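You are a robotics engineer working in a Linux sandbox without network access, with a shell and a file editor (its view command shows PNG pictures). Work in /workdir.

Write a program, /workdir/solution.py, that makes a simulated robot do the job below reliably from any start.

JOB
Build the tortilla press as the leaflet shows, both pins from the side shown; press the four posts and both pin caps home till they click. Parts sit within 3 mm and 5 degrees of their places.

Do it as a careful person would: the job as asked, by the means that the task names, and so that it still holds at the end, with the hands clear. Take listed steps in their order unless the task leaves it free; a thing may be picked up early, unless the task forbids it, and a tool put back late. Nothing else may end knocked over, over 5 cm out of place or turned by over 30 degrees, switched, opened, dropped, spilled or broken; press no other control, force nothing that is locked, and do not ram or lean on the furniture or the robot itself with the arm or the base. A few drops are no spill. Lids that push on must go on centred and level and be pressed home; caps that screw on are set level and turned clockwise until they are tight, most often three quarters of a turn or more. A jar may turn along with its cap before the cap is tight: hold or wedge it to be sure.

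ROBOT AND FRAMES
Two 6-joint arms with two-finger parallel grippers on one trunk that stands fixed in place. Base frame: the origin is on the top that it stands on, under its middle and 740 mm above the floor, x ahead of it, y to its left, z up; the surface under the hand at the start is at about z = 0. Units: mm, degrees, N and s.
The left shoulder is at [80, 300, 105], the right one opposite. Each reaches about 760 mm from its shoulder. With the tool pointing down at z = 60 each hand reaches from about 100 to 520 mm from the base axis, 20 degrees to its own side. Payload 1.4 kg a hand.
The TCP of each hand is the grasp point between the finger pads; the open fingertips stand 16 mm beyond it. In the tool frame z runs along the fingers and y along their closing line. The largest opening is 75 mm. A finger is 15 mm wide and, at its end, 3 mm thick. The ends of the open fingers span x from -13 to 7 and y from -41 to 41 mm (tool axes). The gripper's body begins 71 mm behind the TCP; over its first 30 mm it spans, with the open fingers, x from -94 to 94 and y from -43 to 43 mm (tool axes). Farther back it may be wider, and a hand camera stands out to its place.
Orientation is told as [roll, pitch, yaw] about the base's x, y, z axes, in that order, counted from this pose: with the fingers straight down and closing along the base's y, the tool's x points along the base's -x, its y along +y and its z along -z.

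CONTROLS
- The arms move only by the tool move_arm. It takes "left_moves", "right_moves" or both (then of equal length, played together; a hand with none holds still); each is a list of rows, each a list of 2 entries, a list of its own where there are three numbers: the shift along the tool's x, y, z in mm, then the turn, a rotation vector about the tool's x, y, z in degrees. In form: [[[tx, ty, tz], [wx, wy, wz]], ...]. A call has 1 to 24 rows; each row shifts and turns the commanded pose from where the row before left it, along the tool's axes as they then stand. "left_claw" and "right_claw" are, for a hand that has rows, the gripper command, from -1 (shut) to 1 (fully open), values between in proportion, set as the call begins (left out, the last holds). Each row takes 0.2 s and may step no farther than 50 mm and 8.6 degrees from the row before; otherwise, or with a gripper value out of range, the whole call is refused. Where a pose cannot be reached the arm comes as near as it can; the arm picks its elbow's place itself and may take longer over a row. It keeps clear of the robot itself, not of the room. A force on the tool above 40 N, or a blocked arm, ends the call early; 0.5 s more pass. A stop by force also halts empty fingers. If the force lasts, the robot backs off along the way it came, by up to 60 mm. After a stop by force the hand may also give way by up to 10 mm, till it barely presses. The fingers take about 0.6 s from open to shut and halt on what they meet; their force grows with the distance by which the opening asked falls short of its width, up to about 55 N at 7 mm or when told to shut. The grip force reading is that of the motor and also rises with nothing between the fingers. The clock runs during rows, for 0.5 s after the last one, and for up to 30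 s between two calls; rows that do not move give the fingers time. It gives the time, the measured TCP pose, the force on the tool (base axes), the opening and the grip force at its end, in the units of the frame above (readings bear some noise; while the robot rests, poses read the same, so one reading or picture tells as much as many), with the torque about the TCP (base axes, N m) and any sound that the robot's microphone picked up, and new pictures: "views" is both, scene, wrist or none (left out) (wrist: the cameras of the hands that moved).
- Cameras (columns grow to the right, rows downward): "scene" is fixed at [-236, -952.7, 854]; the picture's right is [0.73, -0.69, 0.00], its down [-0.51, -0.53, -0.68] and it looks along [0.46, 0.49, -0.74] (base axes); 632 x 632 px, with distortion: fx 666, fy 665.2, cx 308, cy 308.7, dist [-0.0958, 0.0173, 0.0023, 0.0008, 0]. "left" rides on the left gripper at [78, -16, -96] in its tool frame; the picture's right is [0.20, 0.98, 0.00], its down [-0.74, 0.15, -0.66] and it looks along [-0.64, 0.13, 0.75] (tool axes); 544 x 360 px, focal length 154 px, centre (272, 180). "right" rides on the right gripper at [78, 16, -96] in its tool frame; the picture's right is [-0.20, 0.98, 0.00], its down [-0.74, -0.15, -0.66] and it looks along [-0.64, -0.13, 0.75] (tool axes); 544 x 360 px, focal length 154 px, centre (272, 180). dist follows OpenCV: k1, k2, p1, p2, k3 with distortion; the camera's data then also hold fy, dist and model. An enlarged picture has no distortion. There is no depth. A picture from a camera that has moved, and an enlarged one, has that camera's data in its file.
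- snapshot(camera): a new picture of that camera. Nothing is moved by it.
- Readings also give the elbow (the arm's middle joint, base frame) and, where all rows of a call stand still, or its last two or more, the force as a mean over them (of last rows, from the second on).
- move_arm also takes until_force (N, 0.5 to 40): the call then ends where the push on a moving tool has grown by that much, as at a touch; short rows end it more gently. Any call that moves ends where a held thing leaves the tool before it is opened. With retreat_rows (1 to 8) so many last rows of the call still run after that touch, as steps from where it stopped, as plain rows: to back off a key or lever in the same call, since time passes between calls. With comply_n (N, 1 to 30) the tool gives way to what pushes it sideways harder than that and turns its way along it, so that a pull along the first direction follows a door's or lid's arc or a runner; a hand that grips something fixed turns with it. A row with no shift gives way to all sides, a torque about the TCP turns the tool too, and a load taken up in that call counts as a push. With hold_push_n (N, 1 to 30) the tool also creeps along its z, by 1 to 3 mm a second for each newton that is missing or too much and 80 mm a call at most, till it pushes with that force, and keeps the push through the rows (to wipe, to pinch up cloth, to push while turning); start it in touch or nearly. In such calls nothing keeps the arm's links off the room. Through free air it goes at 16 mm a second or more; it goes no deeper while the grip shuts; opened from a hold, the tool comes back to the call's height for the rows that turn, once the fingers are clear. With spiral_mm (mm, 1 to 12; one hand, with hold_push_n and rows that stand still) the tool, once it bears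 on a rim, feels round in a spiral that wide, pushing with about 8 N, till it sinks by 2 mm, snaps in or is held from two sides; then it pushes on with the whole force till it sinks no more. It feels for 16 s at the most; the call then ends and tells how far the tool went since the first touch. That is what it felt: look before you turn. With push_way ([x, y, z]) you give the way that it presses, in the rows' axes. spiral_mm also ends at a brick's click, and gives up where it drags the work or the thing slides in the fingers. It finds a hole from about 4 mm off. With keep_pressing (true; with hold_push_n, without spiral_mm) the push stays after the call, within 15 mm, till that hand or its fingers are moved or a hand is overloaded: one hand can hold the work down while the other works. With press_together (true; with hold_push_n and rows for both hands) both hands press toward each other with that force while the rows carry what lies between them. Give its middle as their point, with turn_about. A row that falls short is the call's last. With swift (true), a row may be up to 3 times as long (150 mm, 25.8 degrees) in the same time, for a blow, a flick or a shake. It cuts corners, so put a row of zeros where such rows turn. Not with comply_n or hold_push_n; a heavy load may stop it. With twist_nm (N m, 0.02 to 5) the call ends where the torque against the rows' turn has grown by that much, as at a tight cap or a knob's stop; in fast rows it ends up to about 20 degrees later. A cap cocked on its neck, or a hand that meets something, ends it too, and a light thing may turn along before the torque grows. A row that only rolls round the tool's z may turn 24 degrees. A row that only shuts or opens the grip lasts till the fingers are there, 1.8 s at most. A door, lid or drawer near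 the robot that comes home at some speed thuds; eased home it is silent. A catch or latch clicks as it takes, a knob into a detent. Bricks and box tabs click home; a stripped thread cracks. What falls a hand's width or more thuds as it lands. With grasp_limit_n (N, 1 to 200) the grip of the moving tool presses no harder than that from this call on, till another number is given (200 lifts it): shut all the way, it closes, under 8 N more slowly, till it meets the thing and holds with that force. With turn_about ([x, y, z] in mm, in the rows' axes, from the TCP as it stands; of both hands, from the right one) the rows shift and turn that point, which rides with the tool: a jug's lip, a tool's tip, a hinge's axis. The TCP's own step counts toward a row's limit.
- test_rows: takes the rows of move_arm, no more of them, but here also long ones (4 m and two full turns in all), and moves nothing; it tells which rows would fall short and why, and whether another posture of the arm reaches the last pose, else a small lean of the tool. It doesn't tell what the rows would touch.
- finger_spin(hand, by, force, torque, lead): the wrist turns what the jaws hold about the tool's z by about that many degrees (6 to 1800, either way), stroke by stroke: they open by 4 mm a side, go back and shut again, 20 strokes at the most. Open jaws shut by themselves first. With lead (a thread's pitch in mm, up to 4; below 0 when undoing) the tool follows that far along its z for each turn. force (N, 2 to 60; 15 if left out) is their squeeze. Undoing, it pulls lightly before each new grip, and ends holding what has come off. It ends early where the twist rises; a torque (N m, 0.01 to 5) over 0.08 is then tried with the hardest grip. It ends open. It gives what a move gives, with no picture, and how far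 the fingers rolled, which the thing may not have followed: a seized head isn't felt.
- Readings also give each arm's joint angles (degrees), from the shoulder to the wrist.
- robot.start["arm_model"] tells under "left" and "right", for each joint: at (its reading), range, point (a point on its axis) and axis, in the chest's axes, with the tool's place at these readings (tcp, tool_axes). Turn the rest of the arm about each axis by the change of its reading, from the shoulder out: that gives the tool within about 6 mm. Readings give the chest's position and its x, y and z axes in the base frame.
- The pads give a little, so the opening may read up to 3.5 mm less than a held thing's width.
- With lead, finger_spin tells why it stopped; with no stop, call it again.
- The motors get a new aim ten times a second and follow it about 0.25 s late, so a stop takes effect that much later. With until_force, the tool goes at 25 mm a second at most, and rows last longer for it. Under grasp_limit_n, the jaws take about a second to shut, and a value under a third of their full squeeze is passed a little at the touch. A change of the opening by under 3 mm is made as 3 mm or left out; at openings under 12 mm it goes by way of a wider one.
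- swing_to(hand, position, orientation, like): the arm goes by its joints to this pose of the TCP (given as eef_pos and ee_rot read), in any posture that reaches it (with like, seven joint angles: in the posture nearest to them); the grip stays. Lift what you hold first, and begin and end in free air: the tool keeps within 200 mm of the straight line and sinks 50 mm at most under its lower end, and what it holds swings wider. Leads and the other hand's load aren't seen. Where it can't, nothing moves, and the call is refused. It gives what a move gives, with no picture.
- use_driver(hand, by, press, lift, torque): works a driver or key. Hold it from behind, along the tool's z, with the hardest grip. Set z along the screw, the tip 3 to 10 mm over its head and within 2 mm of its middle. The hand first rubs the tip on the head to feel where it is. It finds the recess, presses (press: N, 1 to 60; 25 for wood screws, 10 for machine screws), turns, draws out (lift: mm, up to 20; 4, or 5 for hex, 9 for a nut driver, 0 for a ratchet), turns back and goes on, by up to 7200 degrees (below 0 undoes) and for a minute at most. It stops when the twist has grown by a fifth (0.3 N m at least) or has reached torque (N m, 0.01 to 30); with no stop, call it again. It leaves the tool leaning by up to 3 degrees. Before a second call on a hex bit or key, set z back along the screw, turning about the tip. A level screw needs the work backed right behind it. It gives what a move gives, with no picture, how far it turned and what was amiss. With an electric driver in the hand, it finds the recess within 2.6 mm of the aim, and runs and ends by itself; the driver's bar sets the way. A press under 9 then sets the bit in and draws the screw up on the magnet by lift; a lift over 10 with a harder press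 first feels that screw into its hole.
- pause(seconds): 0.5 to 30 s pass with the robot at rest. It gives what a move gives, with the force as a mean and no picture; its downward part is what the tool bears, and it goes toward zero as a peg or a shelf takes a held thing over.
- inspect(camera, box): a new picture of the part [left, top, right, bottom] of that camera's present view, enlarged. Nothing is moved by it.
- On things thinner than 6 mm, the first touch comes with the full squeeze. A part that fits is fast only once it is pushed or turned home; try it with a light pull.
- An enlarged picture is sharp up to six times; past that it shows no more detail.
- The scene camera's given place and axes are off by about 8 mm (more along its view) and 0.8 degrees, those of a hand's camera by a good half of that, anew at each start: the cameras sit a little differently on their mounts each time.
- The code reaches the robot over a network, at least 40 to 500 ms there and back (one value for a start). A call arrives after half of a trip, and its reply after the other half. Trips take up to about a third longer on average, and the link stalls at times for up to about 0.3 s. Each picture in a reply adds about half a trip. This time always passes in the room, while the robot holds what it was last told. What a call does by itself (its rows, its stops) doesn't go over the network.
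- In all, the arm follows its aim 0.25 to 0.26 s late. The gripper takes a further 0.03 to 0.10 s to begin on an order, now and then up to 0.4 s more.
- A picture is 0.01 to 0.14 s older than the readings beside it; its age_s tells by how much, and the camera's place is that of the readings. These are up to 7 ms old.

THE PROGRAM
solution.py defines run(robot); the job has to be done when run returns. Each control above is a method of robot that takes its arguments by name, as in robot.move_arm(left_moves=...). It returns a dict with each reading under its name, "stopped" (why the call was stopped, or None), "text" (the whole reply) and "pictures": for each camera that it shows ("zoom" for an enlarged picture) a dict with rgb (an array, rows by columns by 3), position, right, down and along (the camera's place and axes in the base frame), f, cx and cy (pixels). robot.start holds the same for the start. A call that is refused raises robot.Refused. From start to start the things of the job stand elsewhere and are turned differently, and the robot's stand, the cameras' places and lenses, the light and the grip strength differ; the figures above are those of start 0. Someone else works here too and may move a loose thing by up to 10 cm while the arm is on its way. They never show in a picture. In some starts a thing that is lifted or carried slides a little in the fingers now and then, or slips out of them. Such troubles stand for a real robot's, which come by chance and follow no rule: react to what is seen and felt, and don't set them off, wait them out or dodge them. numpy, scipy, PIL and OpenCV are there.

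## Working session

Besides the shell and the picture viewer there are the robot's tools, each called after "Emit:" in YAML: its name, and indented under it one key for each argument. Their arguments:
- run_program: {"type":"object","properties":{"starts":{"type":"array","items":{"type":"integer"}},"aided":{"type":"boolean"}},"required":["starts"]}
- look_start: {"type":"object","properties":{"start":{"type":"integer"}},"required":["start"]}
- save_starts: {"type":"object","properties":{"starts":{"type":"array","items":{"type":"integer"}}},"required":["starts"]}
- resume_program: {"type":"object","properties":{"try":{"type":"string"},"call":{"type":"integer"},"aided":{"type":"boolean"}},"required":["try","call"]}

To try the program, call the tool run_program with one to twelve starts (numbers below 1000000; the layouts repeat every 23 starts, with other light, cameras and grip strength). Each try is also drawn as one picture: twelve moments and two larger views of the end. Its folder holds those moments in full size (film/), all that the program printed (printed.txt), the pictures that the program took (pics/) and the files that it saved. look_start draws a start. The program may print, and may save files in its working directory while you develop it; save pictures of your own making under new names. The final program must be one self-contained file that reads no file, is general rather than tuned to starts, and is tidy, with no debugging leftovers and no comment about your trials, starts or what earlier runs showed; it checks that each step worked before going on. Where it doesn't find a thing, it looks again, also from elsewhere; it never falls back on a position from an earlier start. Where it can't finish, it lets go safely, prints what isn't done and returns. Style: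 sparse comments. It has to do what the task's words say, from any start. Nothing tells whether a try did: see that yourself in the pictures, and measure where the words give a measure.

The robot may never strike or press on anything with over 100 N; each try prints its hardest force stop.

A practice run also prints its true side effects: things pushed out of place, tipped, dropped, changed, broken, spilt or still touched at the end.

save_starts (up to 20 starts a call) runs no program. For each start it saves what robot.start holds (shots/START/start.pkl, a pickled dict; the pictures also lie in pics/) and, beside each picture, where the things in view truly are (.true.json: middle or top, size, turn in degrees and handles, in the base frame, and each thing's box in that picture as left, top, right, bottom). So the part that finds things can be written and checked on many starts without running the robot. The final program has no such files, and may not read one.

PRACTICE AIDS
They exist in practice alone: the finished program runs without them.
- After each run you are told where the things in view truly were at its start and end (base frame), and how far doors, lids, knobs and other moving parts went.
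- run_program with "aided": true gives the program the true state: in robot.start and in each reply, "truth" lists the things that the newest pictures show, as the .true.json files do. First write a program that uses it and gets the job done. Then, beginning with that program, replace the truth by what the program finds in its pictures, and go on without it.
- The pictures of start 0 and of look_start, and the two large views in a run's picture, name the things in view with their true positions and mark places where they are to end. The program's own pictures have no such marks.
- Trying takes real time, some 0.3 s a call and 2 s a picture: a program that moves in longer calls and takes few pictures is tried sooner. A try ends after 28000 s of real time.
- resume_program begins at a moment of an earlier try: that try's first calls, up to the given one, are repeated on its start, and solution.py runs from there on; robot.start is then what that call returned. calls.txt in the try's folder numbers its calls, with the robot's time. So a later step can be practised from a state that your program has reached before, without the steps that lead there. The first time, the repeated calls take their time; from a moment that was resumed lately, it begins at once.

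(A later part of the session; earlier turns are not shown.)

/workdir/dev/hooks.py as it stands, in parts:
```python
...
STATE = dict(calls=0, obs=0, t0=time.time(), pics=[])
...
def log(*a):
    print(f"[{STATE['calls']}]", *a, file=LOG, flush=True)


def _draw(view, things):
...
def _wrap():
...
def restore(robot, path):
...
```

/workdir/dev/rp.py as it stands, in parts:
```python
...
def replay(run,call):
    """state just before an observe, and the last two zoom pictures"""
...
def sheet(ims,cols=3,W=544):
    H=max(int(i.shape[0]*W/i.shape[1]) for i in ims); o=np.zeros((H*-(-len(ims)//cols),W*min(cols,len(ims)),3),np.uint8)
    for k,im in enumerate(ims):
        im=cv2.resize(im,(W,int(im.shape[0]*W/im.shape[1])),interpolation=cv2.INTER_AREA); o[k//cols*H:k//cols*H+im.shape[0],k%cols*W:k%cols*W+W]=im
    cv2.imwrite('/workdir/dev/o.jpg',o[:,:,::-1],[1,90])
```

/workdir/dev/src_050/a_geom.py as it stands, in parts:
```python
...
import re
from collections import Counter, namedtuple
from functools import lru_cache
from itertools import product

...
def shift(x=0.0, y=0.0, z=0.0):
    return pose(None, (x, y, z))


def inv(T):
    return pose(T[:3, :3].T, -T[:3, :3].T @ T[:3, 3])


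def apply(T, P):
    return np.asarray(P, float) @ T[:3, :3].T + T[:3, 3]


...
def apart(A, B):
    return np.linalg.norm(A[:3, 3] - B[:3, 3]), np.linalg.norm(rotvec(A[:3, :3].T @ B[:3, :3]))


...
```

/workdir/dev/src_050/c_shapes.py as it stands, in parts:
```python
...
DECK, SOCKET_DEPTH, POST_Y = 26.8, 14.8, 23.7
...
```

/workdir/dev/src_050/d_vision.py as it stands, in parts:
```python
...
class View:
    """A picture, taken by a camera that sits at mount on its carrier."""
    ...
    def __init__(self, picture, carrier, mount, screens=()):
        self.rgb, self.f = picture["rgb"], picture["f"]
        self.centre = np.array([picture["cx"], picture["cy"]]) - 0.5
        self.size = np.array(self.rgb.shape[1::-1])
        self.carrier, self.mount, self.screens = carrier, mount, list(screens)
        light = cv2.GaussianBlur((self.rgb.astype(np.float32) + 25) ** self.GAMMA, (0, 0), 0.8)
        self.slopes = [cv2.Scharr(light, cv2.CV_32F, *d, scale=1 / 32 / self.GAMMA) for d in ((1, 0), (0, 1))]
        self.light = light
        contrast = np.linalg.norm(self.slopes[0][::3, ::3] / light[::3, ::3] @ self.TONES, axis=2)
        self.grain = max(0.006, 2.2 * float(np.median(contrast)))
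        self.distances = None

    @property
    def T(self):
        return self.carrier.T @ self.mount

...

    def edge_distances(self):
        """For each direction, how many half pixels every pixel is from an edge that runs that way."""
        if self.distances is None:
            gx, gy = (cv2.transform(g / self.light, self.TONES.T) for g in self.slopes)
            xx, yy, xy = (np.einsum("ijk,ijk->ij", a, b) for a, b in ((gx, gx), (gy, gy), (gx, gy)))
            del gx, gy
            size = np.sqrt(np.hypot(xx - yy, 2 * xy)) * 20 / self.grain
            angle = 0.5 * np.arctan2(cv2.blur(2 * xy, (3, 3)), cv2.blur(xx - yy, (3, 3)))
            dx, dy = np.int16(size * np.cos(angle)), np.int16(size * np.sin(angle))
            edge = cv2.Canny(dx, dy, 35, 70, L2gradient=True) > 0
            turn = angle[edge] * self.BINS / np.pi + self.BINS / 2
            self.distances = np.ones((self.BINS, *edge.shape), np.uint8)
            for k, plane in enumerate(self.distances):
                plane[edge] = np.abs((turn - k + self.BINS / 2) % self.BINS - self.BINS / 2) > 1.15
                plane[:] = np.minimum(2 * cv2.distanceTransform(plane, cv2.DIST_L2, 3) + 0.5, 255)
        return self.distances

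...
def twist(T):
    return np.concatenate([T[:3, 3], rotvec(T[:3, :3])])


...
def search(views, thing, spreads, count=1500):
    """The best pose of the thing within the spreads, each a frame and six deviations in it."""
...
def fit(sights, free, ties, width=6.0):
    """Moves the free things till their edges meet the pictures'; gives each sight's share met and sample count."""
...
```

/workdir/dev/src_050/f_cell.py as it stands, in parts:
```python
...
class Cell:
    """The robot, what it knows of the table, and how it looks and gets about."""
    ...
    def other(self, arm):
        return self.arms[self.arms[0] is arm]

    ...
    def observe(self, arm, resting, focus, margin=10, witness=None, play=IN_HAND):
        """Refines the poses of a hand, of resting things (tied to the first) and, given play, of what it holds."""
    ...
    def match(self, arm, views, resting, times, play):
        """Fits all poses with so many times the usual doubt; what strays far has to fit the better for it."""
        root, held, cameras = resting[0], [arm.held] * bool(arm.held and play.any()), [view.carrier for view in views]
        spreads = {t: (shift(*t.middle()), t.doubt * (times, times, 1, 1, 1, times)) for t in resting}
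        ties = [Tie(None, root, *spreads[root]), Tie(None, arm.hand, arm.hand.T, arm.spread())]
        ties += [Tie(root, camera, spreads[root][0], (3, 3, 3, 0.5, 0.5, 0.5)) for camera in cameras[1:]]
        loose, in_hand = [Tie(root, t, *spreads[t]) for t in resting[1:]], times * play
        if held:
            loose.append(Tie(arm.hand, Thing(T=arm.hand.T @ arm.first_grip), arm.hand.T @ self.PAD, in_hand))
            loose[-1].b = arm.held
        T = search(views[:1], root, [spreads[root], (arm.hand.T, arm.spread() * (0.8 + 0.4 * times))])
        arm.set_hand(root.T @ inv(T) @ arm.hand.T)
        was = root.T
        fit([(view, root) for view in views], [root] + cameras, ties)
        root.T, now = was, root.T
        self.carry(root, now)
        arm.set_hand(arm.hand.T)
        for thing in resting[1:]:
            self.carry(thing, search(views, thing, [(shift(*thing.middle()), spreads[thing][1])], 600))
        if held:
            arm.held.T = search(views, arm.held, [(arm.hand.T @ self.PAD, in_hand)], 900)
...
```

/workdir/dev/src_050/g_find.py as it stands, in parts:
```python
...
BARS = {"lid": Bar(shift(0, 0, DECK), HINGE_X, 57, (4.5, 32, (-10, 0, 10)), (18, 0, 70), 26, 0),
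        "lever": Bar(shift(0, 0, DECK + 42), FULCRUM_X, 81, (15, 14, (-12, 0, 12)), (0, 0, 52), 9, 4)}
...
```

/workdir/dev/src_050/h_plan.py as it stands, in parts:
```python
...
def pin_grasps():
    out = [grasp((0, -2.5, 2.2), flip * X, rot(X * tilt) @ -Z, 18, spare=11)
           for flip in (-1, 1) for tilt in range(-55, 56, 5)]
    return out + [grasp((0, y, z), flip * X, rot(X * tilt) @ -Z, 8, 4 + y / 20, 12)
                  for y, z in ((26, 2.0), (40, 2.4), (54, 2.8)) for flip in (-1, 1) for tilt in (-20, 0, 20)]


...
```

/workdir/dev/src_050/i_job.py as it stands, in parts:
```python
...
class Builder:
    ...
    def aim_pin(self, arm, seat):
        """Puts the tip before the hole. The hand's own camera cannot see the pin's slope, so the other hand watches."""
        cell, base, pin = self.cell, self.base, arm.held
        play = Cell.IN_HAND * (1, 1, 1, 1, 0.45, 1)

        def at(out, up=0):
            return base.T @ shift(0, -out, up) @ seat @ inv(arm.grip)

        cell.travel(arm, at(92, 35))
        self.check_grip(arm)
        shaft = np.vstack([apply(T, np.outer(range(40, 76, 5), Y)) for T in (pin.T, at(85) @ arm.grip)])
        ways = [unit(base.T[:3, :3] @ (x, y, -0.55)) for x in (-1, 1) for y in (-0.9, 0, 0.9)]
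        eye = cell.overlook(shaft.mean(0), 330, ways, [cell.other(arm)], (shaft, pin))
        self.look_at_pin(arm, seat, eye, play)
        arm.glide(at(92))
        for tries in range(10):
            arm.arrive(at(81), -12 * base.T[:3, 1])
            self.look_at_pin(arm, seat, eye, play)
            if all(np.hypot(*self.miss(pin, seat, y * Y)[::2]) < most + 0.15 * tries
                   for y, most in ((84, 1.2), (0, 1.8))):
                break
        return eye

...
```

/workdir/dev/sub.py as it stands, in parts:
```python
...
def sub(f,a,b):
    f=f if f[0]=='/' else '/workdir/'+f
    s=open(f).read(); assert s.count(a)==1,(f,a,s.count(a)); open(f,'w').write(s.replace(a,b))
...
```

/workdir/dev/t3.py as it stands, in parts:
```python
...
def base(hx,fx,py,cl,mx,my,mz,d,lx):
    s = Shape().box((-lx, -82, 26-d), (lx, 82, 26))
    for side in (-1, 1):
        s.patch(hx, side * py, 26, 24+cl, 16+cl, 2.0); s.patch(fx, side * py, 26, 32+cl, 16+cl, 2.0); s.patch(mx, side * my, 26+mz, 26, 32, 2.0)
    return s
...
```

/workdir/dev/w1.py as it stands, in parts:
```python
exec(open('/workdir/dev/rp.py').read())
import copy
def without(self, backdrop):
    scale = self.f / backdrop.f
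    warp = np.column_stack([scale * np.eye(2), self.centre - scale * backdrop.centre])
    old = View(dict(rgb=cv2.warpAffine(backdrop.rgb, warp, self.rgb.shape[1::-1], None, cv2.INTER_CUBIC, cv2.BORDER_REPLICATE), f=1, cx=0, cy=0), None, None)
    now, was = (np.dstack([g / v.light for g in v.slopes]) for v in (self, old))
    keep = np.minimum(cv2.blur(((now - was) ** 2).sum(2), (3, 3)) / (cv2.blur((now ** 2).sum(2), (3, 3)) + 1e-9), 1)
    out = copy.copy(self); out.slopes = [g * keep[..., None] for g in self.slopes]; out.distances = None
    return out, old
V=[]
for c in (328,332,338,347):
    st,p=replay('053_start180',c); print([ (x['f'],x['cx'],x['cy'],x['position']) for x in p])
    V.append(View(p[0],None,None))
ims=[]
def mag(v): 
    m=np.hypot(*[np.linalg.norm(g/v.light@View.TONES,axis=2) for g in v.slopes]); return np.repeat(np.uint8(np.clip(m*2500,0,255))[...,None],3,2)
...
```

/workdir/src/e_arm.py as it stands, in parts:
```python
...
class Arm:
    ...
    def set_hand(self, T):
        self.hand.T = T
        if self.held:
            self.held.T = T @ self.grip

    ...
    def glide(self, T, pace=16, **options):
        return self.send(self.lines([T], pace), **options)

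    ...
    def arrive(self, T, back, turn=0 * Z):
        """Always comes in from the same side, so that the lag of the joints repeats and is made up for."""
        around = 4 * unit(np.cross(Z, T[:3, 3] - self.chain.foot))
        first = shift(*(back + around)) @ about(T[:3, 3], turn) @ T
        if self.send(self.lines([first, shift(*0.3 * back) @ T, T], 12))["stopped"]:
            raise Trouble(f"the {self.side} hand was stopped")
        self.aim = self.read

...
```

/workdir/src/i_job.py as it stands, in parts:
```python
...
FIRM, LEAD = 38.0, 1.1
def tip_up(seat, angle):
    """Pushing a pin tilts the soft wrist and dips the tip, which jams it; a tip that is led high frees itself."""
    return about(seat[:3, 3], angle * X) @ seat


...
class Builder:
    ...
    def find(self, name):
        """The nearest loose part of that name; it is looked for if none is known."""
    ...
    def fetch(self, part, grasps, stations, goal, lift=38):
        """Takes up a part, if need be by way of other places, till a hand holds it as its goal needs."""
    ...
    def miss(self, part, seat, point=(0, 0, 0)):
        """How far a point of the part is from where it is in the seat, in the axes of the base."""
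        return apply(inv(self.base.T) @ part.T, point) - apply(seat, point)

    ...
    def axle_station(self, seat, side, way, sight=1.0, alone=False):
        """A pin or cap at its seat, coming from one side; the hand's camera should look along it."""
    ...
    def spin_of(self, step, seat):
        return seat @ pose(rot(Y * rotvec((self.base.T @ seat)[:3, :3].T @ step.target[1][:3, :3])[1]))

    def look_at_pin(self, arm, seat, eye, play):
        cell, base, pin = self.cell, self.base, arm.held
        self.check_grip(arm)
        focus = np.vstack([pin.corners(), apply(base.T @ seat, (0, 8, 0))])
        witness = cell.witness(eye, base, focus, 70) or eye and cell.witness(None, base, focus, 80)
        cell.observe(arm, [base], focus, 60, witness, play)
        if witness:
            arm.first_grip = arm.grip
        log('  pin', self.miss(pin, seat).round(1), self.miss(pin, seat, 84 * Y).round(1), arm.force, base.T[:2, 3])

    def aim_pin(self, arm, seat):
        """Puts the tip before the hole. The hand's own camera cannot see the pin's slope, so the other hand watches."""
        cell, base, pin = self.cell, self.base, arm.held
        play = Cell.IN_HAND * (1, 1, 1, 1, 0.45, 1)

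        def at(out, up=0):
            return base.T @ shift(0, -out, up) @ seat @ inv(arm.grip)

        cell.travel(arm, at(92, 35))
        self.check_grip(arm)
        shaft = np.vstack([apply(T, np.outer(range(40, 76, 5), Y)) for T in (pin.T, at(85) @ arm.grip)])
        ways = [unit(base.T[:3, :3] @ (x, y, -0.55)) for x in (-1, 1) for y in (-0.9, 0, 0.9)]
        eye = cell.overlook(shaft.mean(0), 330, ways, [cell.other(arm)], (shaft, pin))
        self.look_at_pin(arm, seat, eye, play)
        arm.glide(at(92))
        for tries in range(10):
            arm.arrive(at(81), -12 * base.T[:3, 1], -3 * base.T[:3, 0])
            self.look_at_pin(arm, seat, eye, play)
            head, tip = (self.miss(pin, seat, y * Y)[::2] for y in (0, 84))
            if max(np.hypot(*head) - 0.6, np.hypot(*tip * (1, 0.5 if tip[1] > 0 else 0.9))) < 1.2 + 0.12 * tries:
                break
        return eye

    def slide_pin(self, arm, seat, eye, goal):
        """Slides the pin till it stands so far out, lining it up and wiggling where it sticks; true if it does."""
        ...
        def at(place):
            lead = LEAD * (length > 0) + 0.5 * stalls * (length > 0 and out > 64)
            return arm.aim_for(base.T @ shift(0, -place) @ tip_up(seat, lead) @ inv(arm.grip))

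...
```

View /workdir/dev/o.jpg

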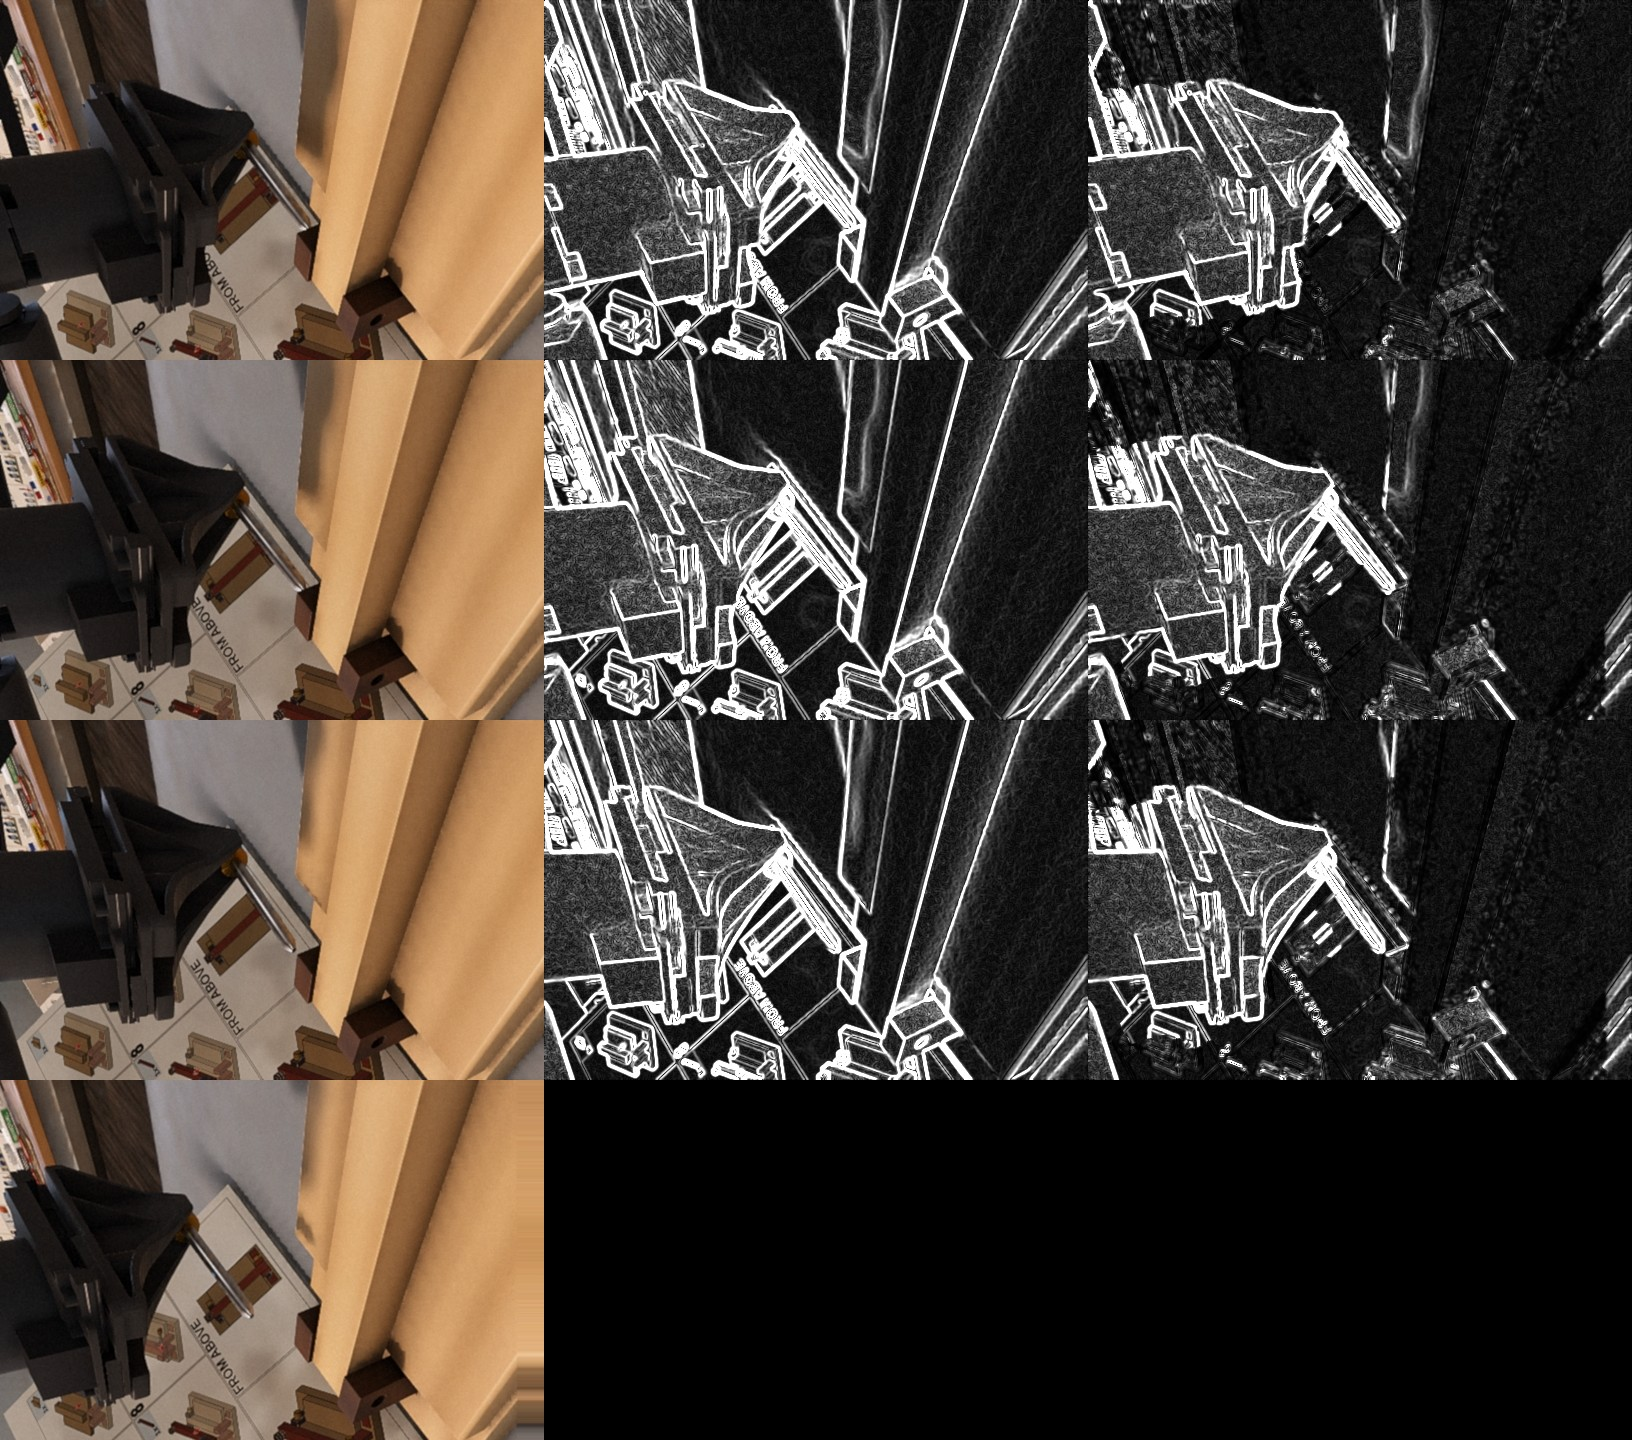

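```bash
cd /workdir; cat > /tmp/e1.py <<'EOF'
exec(open('/workdir/dev/sub.py').read())
sub('a_geom.py','from collections import Counter, namedtuple\n','from collections import Counter, namedtuple\nfrom copy import copy\n')
sub('d_vision.py','''        self.distances = None

    @property''','''        self.distances = self.foreground = None

    @property''')
sub('d_vision.py','''    def edge_distances(self):''','''    def without(self, backdrop):
        """A copy that lacks the edges which an earlier view from the same place has too."""
        scale = self.f / backdrop.f
        warp = np.column_stack([scale * np.eye(2), self.centre - scale * backdrop.centre])
        rgb = cv2.warpAffine(np.ascontiguousarray(backdrop.rgb), warp, self.rgb.shape[1::-1], None, cv2.INTER_CUBIC,
                             cv2.BORDER_REPLICATE)
        now, was = (np.dstack([g / view.light for g in view.slopes])
                    for view in (self, View(dict(rgb=rgb, f=1, cx=0, cy=0), None, None)))
        new, whole = (cv2.blur((g ** 2).sum(2), (3, 3))[..., None] + 1e-9 for g in (now - was, now))
        out = copy(self)
        out.slopes, out.distances = [g * np.minimum(new / whole, 1) for g in self.slopes], None
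        return out

    def edge_distances(self):''')
sub('f_cell.py','''        if held:
            arm.held.T = search(views, arm.held, [(arm.hand.T @ self.PAD, in_hand)], 900)
        things, was = resting + held, [t.T for t in resting]
        quality = fit([(view, thing) for view in views for thing in things], things + cameras, ties + loose, 4.0)
''','''        if held:
            arm.held.T = search([v.foreground or v for v in views], arm.held, [(arm.hand.T @ self.PAD, in_hand)], 900)
        things, was = resting + held, [t.T for t in resting]
        sights = [(thing in held and view.foreground or view, thing) for view in views for thing in things]
        quality = fit(sights, things + cameras, ties + loose, 4.0)
''')
sub('i_job.py','''    def look_at_pin(self, arm, seat, eye, play):''','''    def look_at_pin(self, arm, seat, eye, play, backdrop=None):
        """Gives the eye's view; an earlier one as a backdrop keeps edges behind the pin from being taken for it."""''')
sub('i_job.py','''        witness = cell.witness(eye, base, focus, 70) or eye and cell.witness(None, base, focus, 80)
        cell.observe''','''        view = cell.witness(eye, base, focus, 70)
        if view and backdrop:
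            view.foreground = view.without(backdrop)
        witness = view or eye and cell.witness(None, base, focus, 80)
        cell.observe''')
sub('i_job.py','''84 * Y).round(1), arm.force, base.T[:2, 3])
''','''84 * Y).round(1), arm.force, base.T[:2, 3])
        return view
''')
sub('i_job.py','''        self.look_at_pin(arm, seat, eye, play)
        arm.glide(at(92))''','''        backdrop = self.look_at_pin(arm, seat, eye, play)
        arm.glide(at(92))''')
sub('i_job.py','''            self.look_at_pin(arm, seat, eye, play)
''','''            self.look_at_pin(arm, seat, eye, play, backdrop)
''')
EOF
cat dev/sub.py; python3 /tmp/e1.py
cat > dev/w2.py <<'EOF'
exec(open('/workdir/dev/rp.py').read())
run=sys.argv[1]; calls=[int(c) for c in sys.argv[2:]]
for mode in (0,1):
    grip=back=None; ims=[]
    for c in calls:
        (cell,arm,resting,focus,margin,cam),p=replay(run,c)
        if grip is None: g0=arm.grip
        else: arm.grip=arm.first_grip=grip; arm.set_hand(arm.hand.T)
        o=cell.other(arm)
        w=cell.view(o,p[0]); w.carrier=cam
        if back is None: back=w
        elif mode: w.foreground=w.without(back)
        own=cell.view(arm,p[1]); cell.zoom=lambda *a,**k: own
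        cell.observe(arm,resting,focus,margin,w,Cell.IN_HAND*(1,1,1,1,.45,1))
        grip=arm.grip
        print(mode,c,twist(inv(g0)@grip).round(1), apply(inv(resting[0].T)@arm.held.T,84*Y).round(1))
        if mode: ims.append(_draw(w,[arm.held])[60:300,150:400])
sheet(ims,5,320)
EOF
python3 dev/w2.py 053_start180 328 332 335 338 341 344 347 350 353 356 359 362 365 368 371
```

```text
import re
def sub(f,a,b):
    f=f if f[0]=='/' else '/workdir/'+f
    s=open(f).read(); assert s.count(a)==1,(f,a,s.count(a)); open(f,'w').write(s.replace(a,b))
def rep(f,first,n,new):
    """replace n lines starting with the one that contains first"""
    f='/workdir/src/'+f; L=open(f).read().splitlines(True); k=[i for i,l in enumerate(L) if first in l]
    assert len(k)==1,(f,first,k); k=k[0]; ind=re.match(' *',L[k])[0]
    L[k:k+n]=[(ind+l if l else '')+'\n' for l in new.strip('\n').split('\n')]; open(f,'w').write(''.join(L))
0 328 [ 0.1 -0.8  0.5 -2.  -0.1  0.1] [ 99.  -50.1  90.1]
0 332 [ 0.3  0.3 -0.8 -3.4 -0.1 -0.3] [101.  -37.   53.6]
0 335 [ 0.3  1.1 -2.4 -4.5 -0.1 -0.1] [100.5 -34.6  54.2]
0 338 [ 0.4  0.2 -1.1 -5.2 -0.1  0.1] [100.1 -37.1  60.7]
0 341 [ 0.5  1.5 -2.7 -7.7 -0.2 -0.2] [102.6 -33.8  52.7]
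0 344 [ 0.7  2.  -3.3 -8.9 -0.3 -0.6] [ 99.6 -36.6  55.3]
0 347 [ 0.6  0.8 -1.9 -9.6 -0.3 -0.5] [100.9 -38.6  59.4]
0 350 [  0.7   1.5  -2.9 -11.3  -0.4  -0.8] [100.4 -34.4  54.9]
0 353 [  0.6   0.4  -1.5 -10.6  -0.3  -0.9] [101.1 -37.6  62.6]
0 356 [  0.8   1.8  -3.6 -12.5  -0.5  -1.2] [100.5 -34.3  54.3]
0 359 [  1.    2.   -3.8 -13.9  -0.6  -1.4] [ 99.9 -37.5  54.9]
0 362 [  1.2   3.5  -6.8 -15.8  -0.8  -2. ] [101.9 -33.6  53.7]
0 365 [  1.5   4.7  -8.9 -17.4  -1.1  -2.4] [101.6 -35.   53.8]
0 368 [ 0.1 -1.8  1.7 -8.1  0.4 -0.6] [ 93.2 -48.7  79.9]
0 371 [ 0.  -1.7  1.4 -8.   0.4 -0.7] [ 99.9 -34.6  61. ]
1 328 [ 0.1 -0.8  0.5 -2.  -0.1  0.1] [ 99.  -50.1  90.1]Traceback (most recent call last):
  File "/tmp/e1.py", line 2, in <module>
    sub('a_geom.py','from collections import Counter, namedtuple\n','from collections import Counter, namedtuple\nfrom copy import copy\n')
    ~~~^^^^^^^^^^^^^^^^^^^^^^^^^^^^^^^^^^^^^^^^^^^^^^^^^^^^^^^^^^^^^^^^^^^^^^^^^^^^^^^^^^^^^^^^^^^^^^^^^^^^^^^^^^^^^^^^^^^^^^^^^^^^^^^^^^^^
  File "<string>", line 4, in sub
FileNotFoundError: [Errno 2] No such file or directory: '/workdir/a_geom.py'
Traceback (most recent call last):
  File "/workdir/dev/w2.py", line 12, in <module>
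    elif mode: w.foreground=w.without(back)
                            ^^^^^^^^^
AttributeError: 'View' object has no attribute 'without'
```

View /workdir/dev/o.jpg

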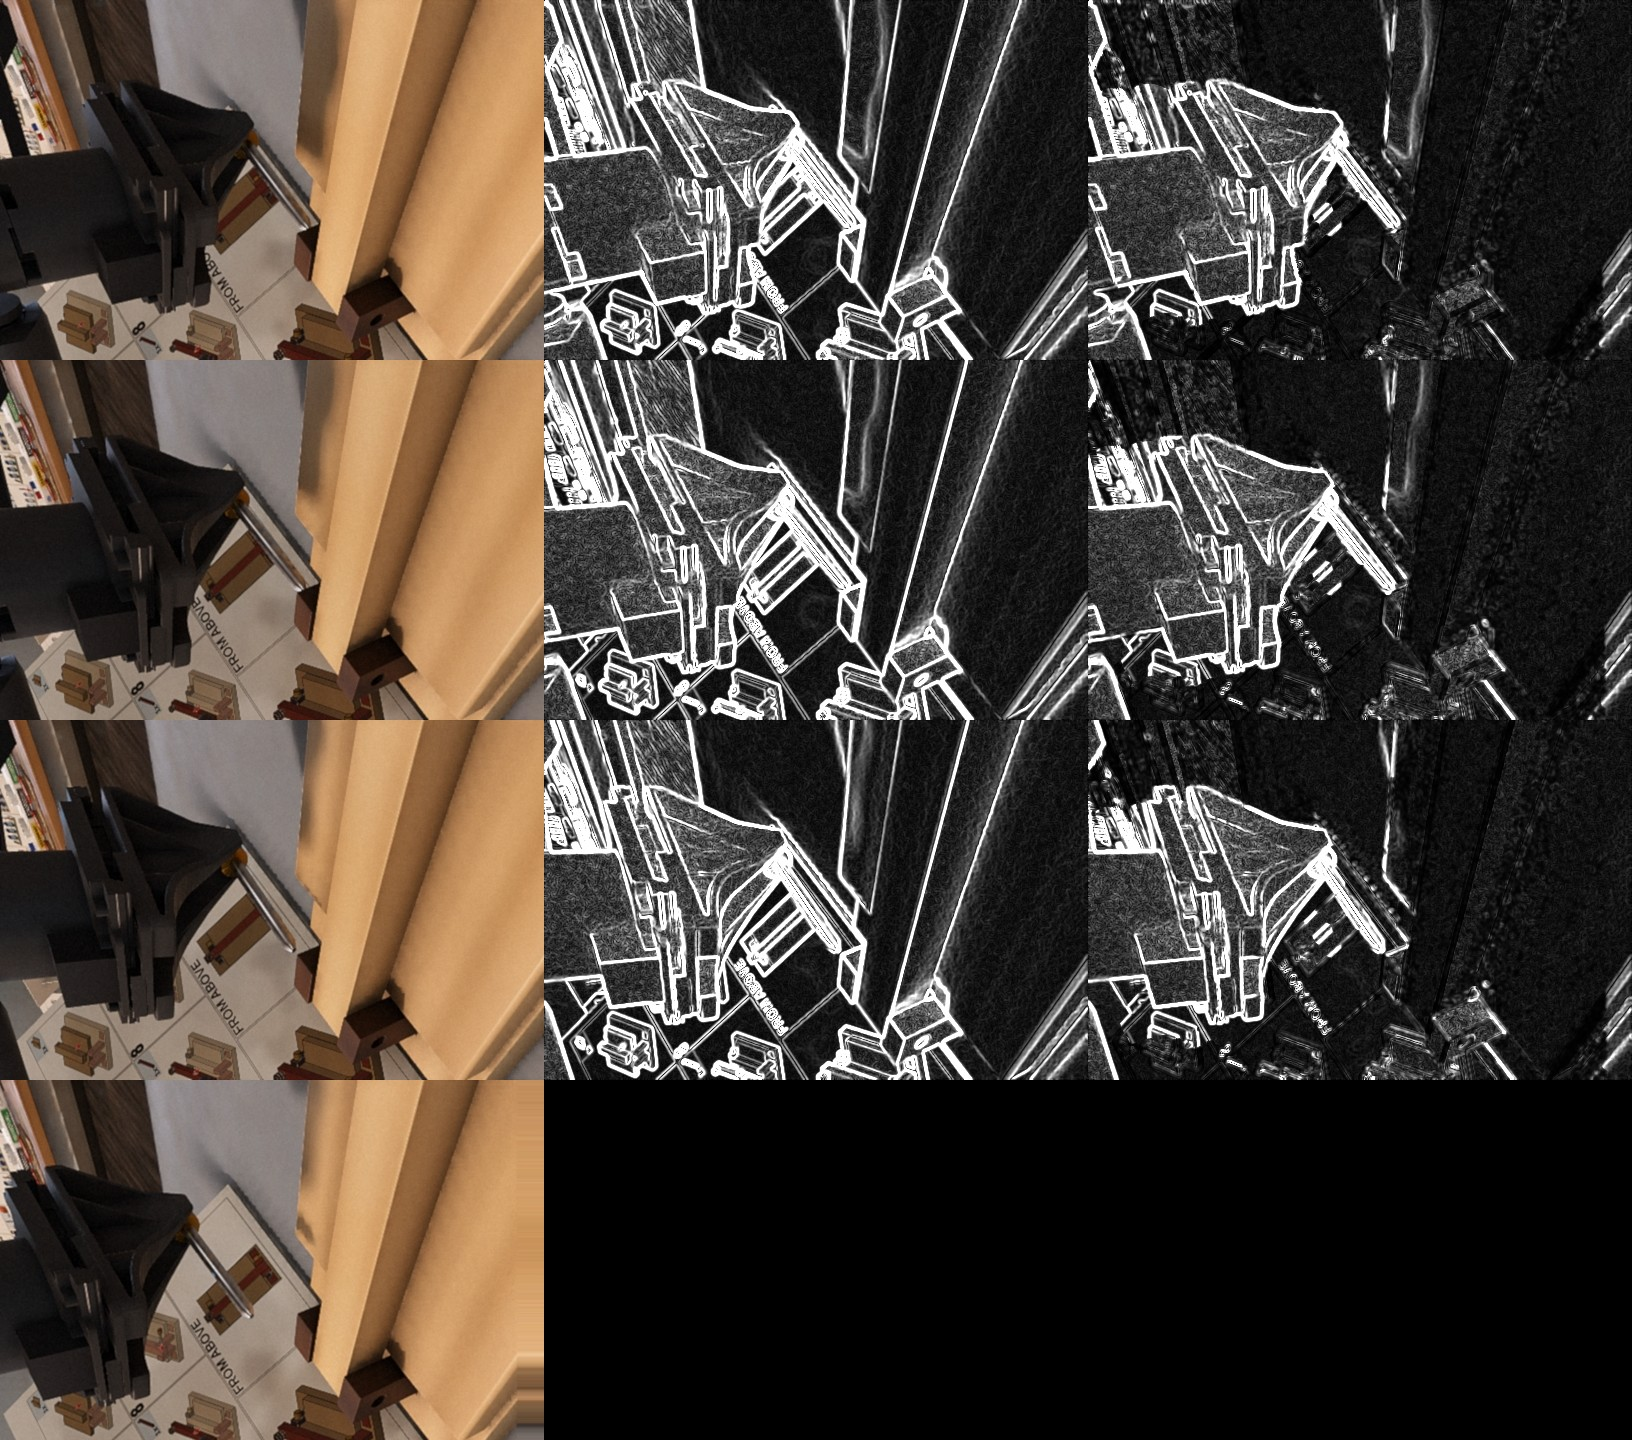

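```bash
cd /workdir; sed -i "s#^sub('#sub('src/#" /tmp/e1.py; python3 /tmp/e1.py; sed -i 's/for mode in (0,1)/for mode in (1,)/' dev/w2.py; python3 dev/w2.py 053_start180 328 332 335 338 341 344 347 350 353 356 359 362 365 368 371
```

```text
1 328 [ 0.1 -0.8  0.5 -2.  -0.1  0.1] [ 99.  -50.1  90.1]
1 332 [ 0.2 -0.9  0.7 -2.6 -0.1 -0.1] [ 99.9 -39.3  57.1]
1 335 [-0.  -1.3  1.  -6.6 -0.  -0.3] [100.4 -38.1  55.1]
1 338 [-0.  -1.5  1.3 -7.1 -0.  -0.4] [100.3 -39.4  60.3]
1 341 [-0.1 -1.7  1.6 -7.6 -0.  -0.4] [101.4 -38.4  57.7]
1 344 [-0.1 -1.8  1.8 -7.4 -0.  -0.5] [ 97.6 -42.   62.2]
1 347 [-0.1 -2.3  2.2 -7.4 -0.  -0.3] [ 98.6 -42.8  66. ]
1 350 [-0.1 -2.   2.  -7.5 -0.  -0.4] [ 97.4 -39.8  64.8]
1 353 [-0.1 -2.3  2.2 -7.5 -0.  -0.4] [ 98.4 -41.5  69.8]
1 356 [-0.1 -2.1  2.  -7.4 -0.  -0.5] [ 96.6 -40.3  66.5]
1 359 [-0.1 -1.9  1.8 -7.5 -0.  -0.5] [ 95.2 -43.8  68.5]
1 362 [-0.1 -1.9  1.9 -7.3 -0.  -0.4] [ 95.6 -42.5  72.6]
1 365 [ 0.  -2.   1.9 -7.3 -0.  -0.4] [ 93.8 -46.2  76.3]
1 368 [-0.  -1.9  1.9 -7.3 -0.  -0.4] [ 92.5 -48.9  81. ]
1 371 [-0.  -1.8  1.6 -7.9 -0.  -0.6] [ 99.7 -34.6  61.2]
```

View /workdir/dev/o.jpg

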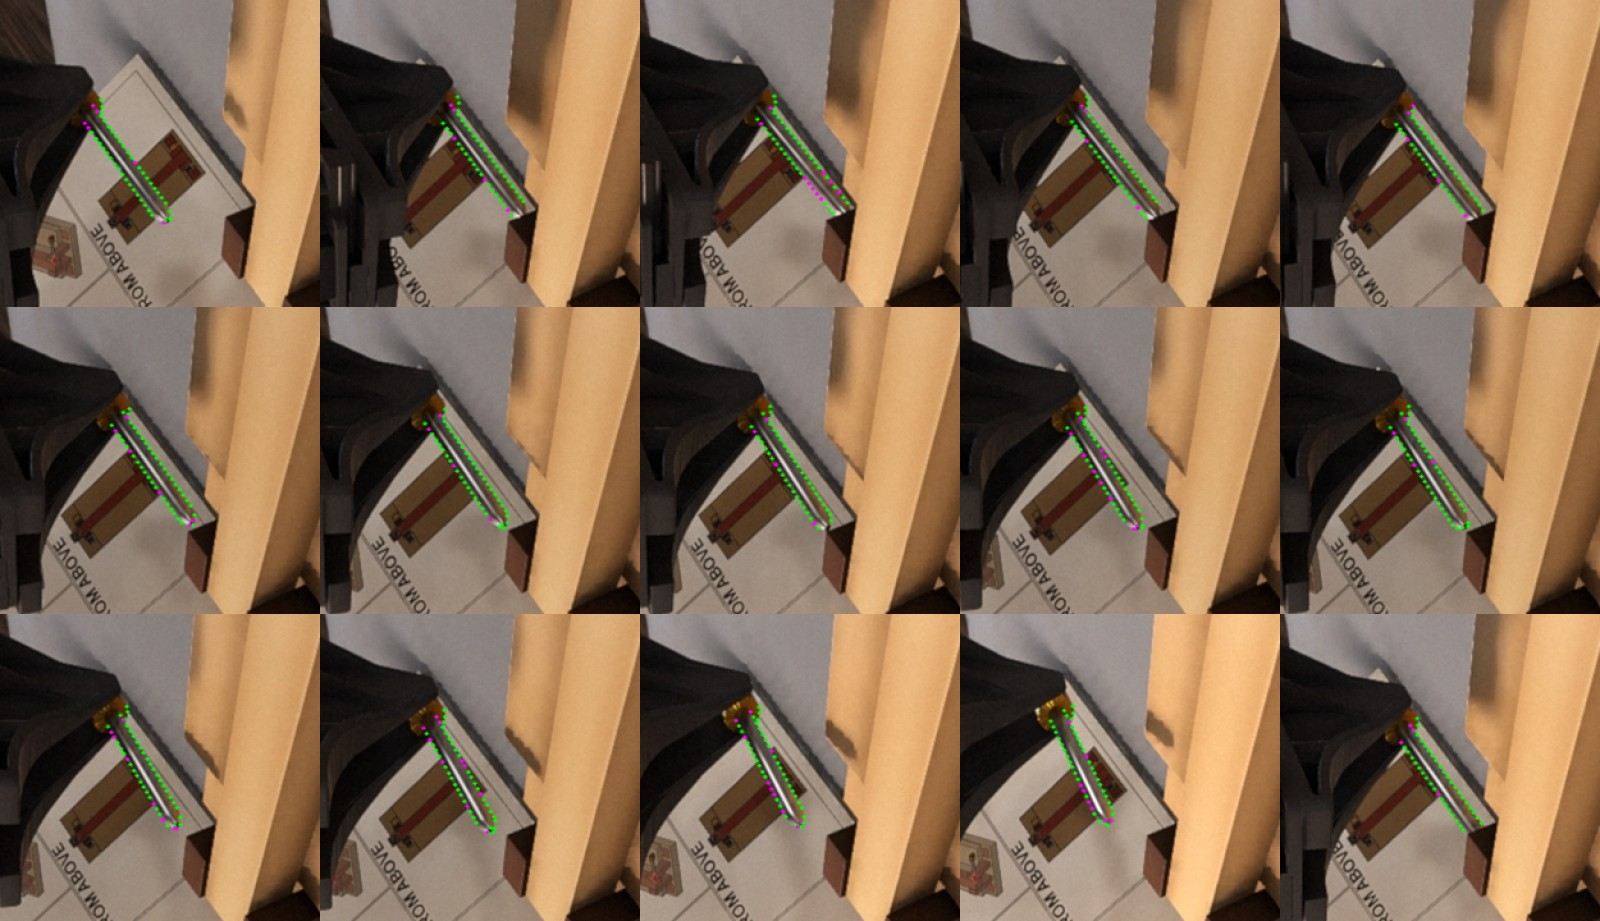

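```bash
cd /workdir; cp dev/src_050/e_arm.py src/e_arm.py; python3 - <<'EOF'
exec(open('/workdir/dev/sub.py').read())
sub('src/i_job.py',', -12 * base.T[:3, 1], -3 * base.T[:3, 0])',', -12 * base.T[:3, 1])')
EOF
cat > dev/u21_t.py <<'EOF'
def run(robot):
    _wrap()
    b, name = restore(robot, '@CP@')
    base, pin, x = b.base, b.find("pin"), BARS[name].x
    seat = shift(x, -POST_Y - 15.6, BARS[name].z)
    goal = b.axle_station(shift(0, -16) @ seat, -1, 70, alone=True)
    step = b.fetch(pin, pin_grasps(), b.round_stations, goal, 38)
    arm, plain = step.arm, b.spin_of(step, seat)
    look, kept = b.look_at_pin, []
    def look2(*a):
        v = look(*a); kept.append(v); del kept[1:]; return v
    b.look_at_pin = look2
    eye = b.aim_pin(arm, tip_up(plain, LEAD))
    play = Cell.IN_HAND * (1, 1, 1, 1, 0.45, 1)
    for bias, up, side in ((1.6, 0, 0), (0, 0, 0), (-1.5, 0, 0), (3, 0, 0), (1.6, -2, 0), (1.6, 2, 0), (1.6, 0, 2), (-1.5, 2, 0), (1.6, 0, -2), (0, 0, 0), (1.6, 0, 0), (-3, 0, 0), (1.6, 1.5, 1.5), (4.5, 0, 0)):
        seat = shift(side, 0, up) @ tip_up(plain, np.degrees(bias / 84))
        for tries in range(10):
            arm.arrive(base.T @ shift(0, -81) @ seat @ inv(arm.grip), -12 * base.T[:3, 1])
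            b.look_at_pin(arm, seat, eye, play, kept[0])
            if all(np.hypot(*b.miss(pin, seat, y * Y)[::2]) < most + 0.15 * tries for y, most in ((84, 1.2), (0, 1.8))): break
        print('aims', tries + 1, end=' ')
        tip, was, n = b.miss(pin, plain, 84 * Y), base.T, STATE['obs']
        pin.T = base.T @ tip_up(plain, LEAD) @ inv(seat) @ inv(base.T) @ pin.T
        grip, arm.grip = arm.grip, inv(arm.hand.T) @ pin.T
        ok = b.slide_pin(arm, plain, eye, 16)
        print(f'bias {bias} {up} {side} tip {tip[0]:.1f} {tip[2]:.1f} ok {ok} strokes {STATE["obs"] - n} drag {apart(was @ plain, base.T @ plain)[0]:.1f}', end=' '); log('CYCLE', bias, up, side)
        was, n = base.T, STATE['obs']
        arm.grip = arm.first_grip = grip; arm.set_hand(arm.hand.T)
        ok = b.slide_pin(arm, plain, eye, 92)
        print('| back', ok, STATE["obs"] - n, f'{apart(was @ plain, base.T @ plain)[0]:.1f}'); log('BACK')
        if not ok: break
EOF
sed "s#@CP@#050_start180/cp_0310_fit_pin.pkl#" dev/u21_t.py > dev/u21.py; sh dev/b.sh u21
```

```text
(no output)
```

Emit:
resume_program:
  try: "050_start180"
  call: 310

```text
start 180: the program ran to its end; ended at 1124 s after 584 calls; force stops 0; side effects: tp pin1 is still touched; picture: runs/054_start180/film.png
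truly, at the start (base frame, mm): press base middle [340.0, -30.0, 14.0], turned -90.0 degrees; press lid middle [222.0, 167.0, 21.0], turned -96.0 degrees; press lever middle [451.0, 214.0, 25.0], turned 8.0 degrees; hinge pin middle [201.0, -354.0, 22.0], turned 6.0 degrees; hinge pin middle [256.0, -349.0, 22.0], turned 6.0 degrees; short post middle [410.0, -176.0, 8.0], turned -43.0 degrees; short post middle [340.0, -224.0, 8.0], turned 89.0 degrees; tall post middle [445.0, -346.0, 8.0], turned 1.0 degrees; tall post middle [138.0, -69.0, 8.0], turned 78.0 degrees; pin cap middle [304.0, -305.0, 17.0], turned -174.0 degrees; pin cap middle [310.0, -365.0, 17.0], turned -174.0 degrees; cactus jelly jar middle [320.0, 395.0, 41.0], turned -90.0 degrees; pin board middle [255.0, -345.0, 11.0], turned -84.0 degrees; post rack middle [255.0, -195.0, 10.0], turned -90.0 degrees; cactus jelly jar middle [210.0, 395.0, 41.0], turned -90.0 degrees; gift crate middle [347.0, 565.0, 20.0], turned -90.0 degrees
truly, at the end (base frame, mm): press base middle [341.0, -21.0, 14.0], turned -86.0 degrees; press lid middle [354.0, -20.0, 48.0], turned -85.0 degrees; press lever middle [451.0, 214.0, 25.0], turned 8.0 degrees; hinge pin middle [201.0, -354.0, 22.0], turned 6.0 degrees; hinge pin middle [446.0, -106.0, 55.0], turned -26.0 degrees; short post middle [439.0, 10.0, 42.0], turned 94.0 degrees; short post middle [443.0, -37.0, 42.0], turned 94.0 degrees; tall post middle [239.0, -52.0, 54.0], turned -86.0 degrees; tall post middle [236.0, -4.0, 54.0], turned -86.0 degrees; pin cap middle [304.0, -304.0, 17.0], turned -174.0 degrees; tortilla press leaflet middle [604.0, -60.0, 133.0], turned -90.0 degrees; post rack middle [255.0, -195.0, 10.0], turned -90.0 degrees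; pin board middle [255.0, -345.0, 11.0], turned -84.0 degrees; cactus jelly jar middle [320.0, 395.0, 41.0], turned -90.0 degrees; cactus jelly jar middle [210.0, 395.0, 41.0], turned -90.0 degrees
aims 1 bias 1.6 0 0 tip -0.5 1.8 ok True strokes 4 drag 0.6 | back True 5 1.6
aims 1 bias 0 0 0 tip 0.0 0.5 ok True strokes 4 drag 0.6 | back True 6 1.8
aims 3 bias -1.5 0 0 tip 0.1 -2.7 ok True strokes 4 drag 0.5 | back True 6 2.0
aims 2 bias 3 0 0 tip 0.1 3.5 ok True strokes 6 drag 1.1 | back True 7 2.0
aims 4 bias 1.6 -2 0 tip -0.5 -1.7 ok False strokes 5 drag 7.1 | back True 3 2.6
aims 3 bias 1.6 2 0 tip 0.2 2.6 ok True strokes 5 drag 0.5 | back True 5 1.8
aims 2 bias 1.6 0 2 tip 2.1 1.2 ok True strokes 4 drag 0.5 | back True 7 1.6
aims 1 bias -1.5 2 0 tip 0.1 0.7 ok True strokes 5 drag 1.5 | back True 6 1.7
aims 1 bias 1.6 0 -2 tip -0.9 2.0 ok True strokes 5 drag 0.7 | back True 6 1.9
aims 2 bias 0 0 0 tip 0.1 -0.4 ok True strokes 4 drag 0.6 | back True 6 1.8
aims 3 bias 1.6 0 0 tip 1.2 2.3 ok True strokes 5 drag 0.8 | back True 7 2.0
aims 7 bias -3 0 0 tip -0.2 -2.2 ok False strokes 6 drag 7.4 | back True 2 2.2
aims 2 bias 1.6 1.5 1.5 tip 1.8 2.8 ok False strokes 5 drag 4.4 | back True 2 3.1
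aims 2 bias 4.5 0 0 tip 0.8 3.9 ok True strokes 8 drag 1.0 | back True 7 3.0
```

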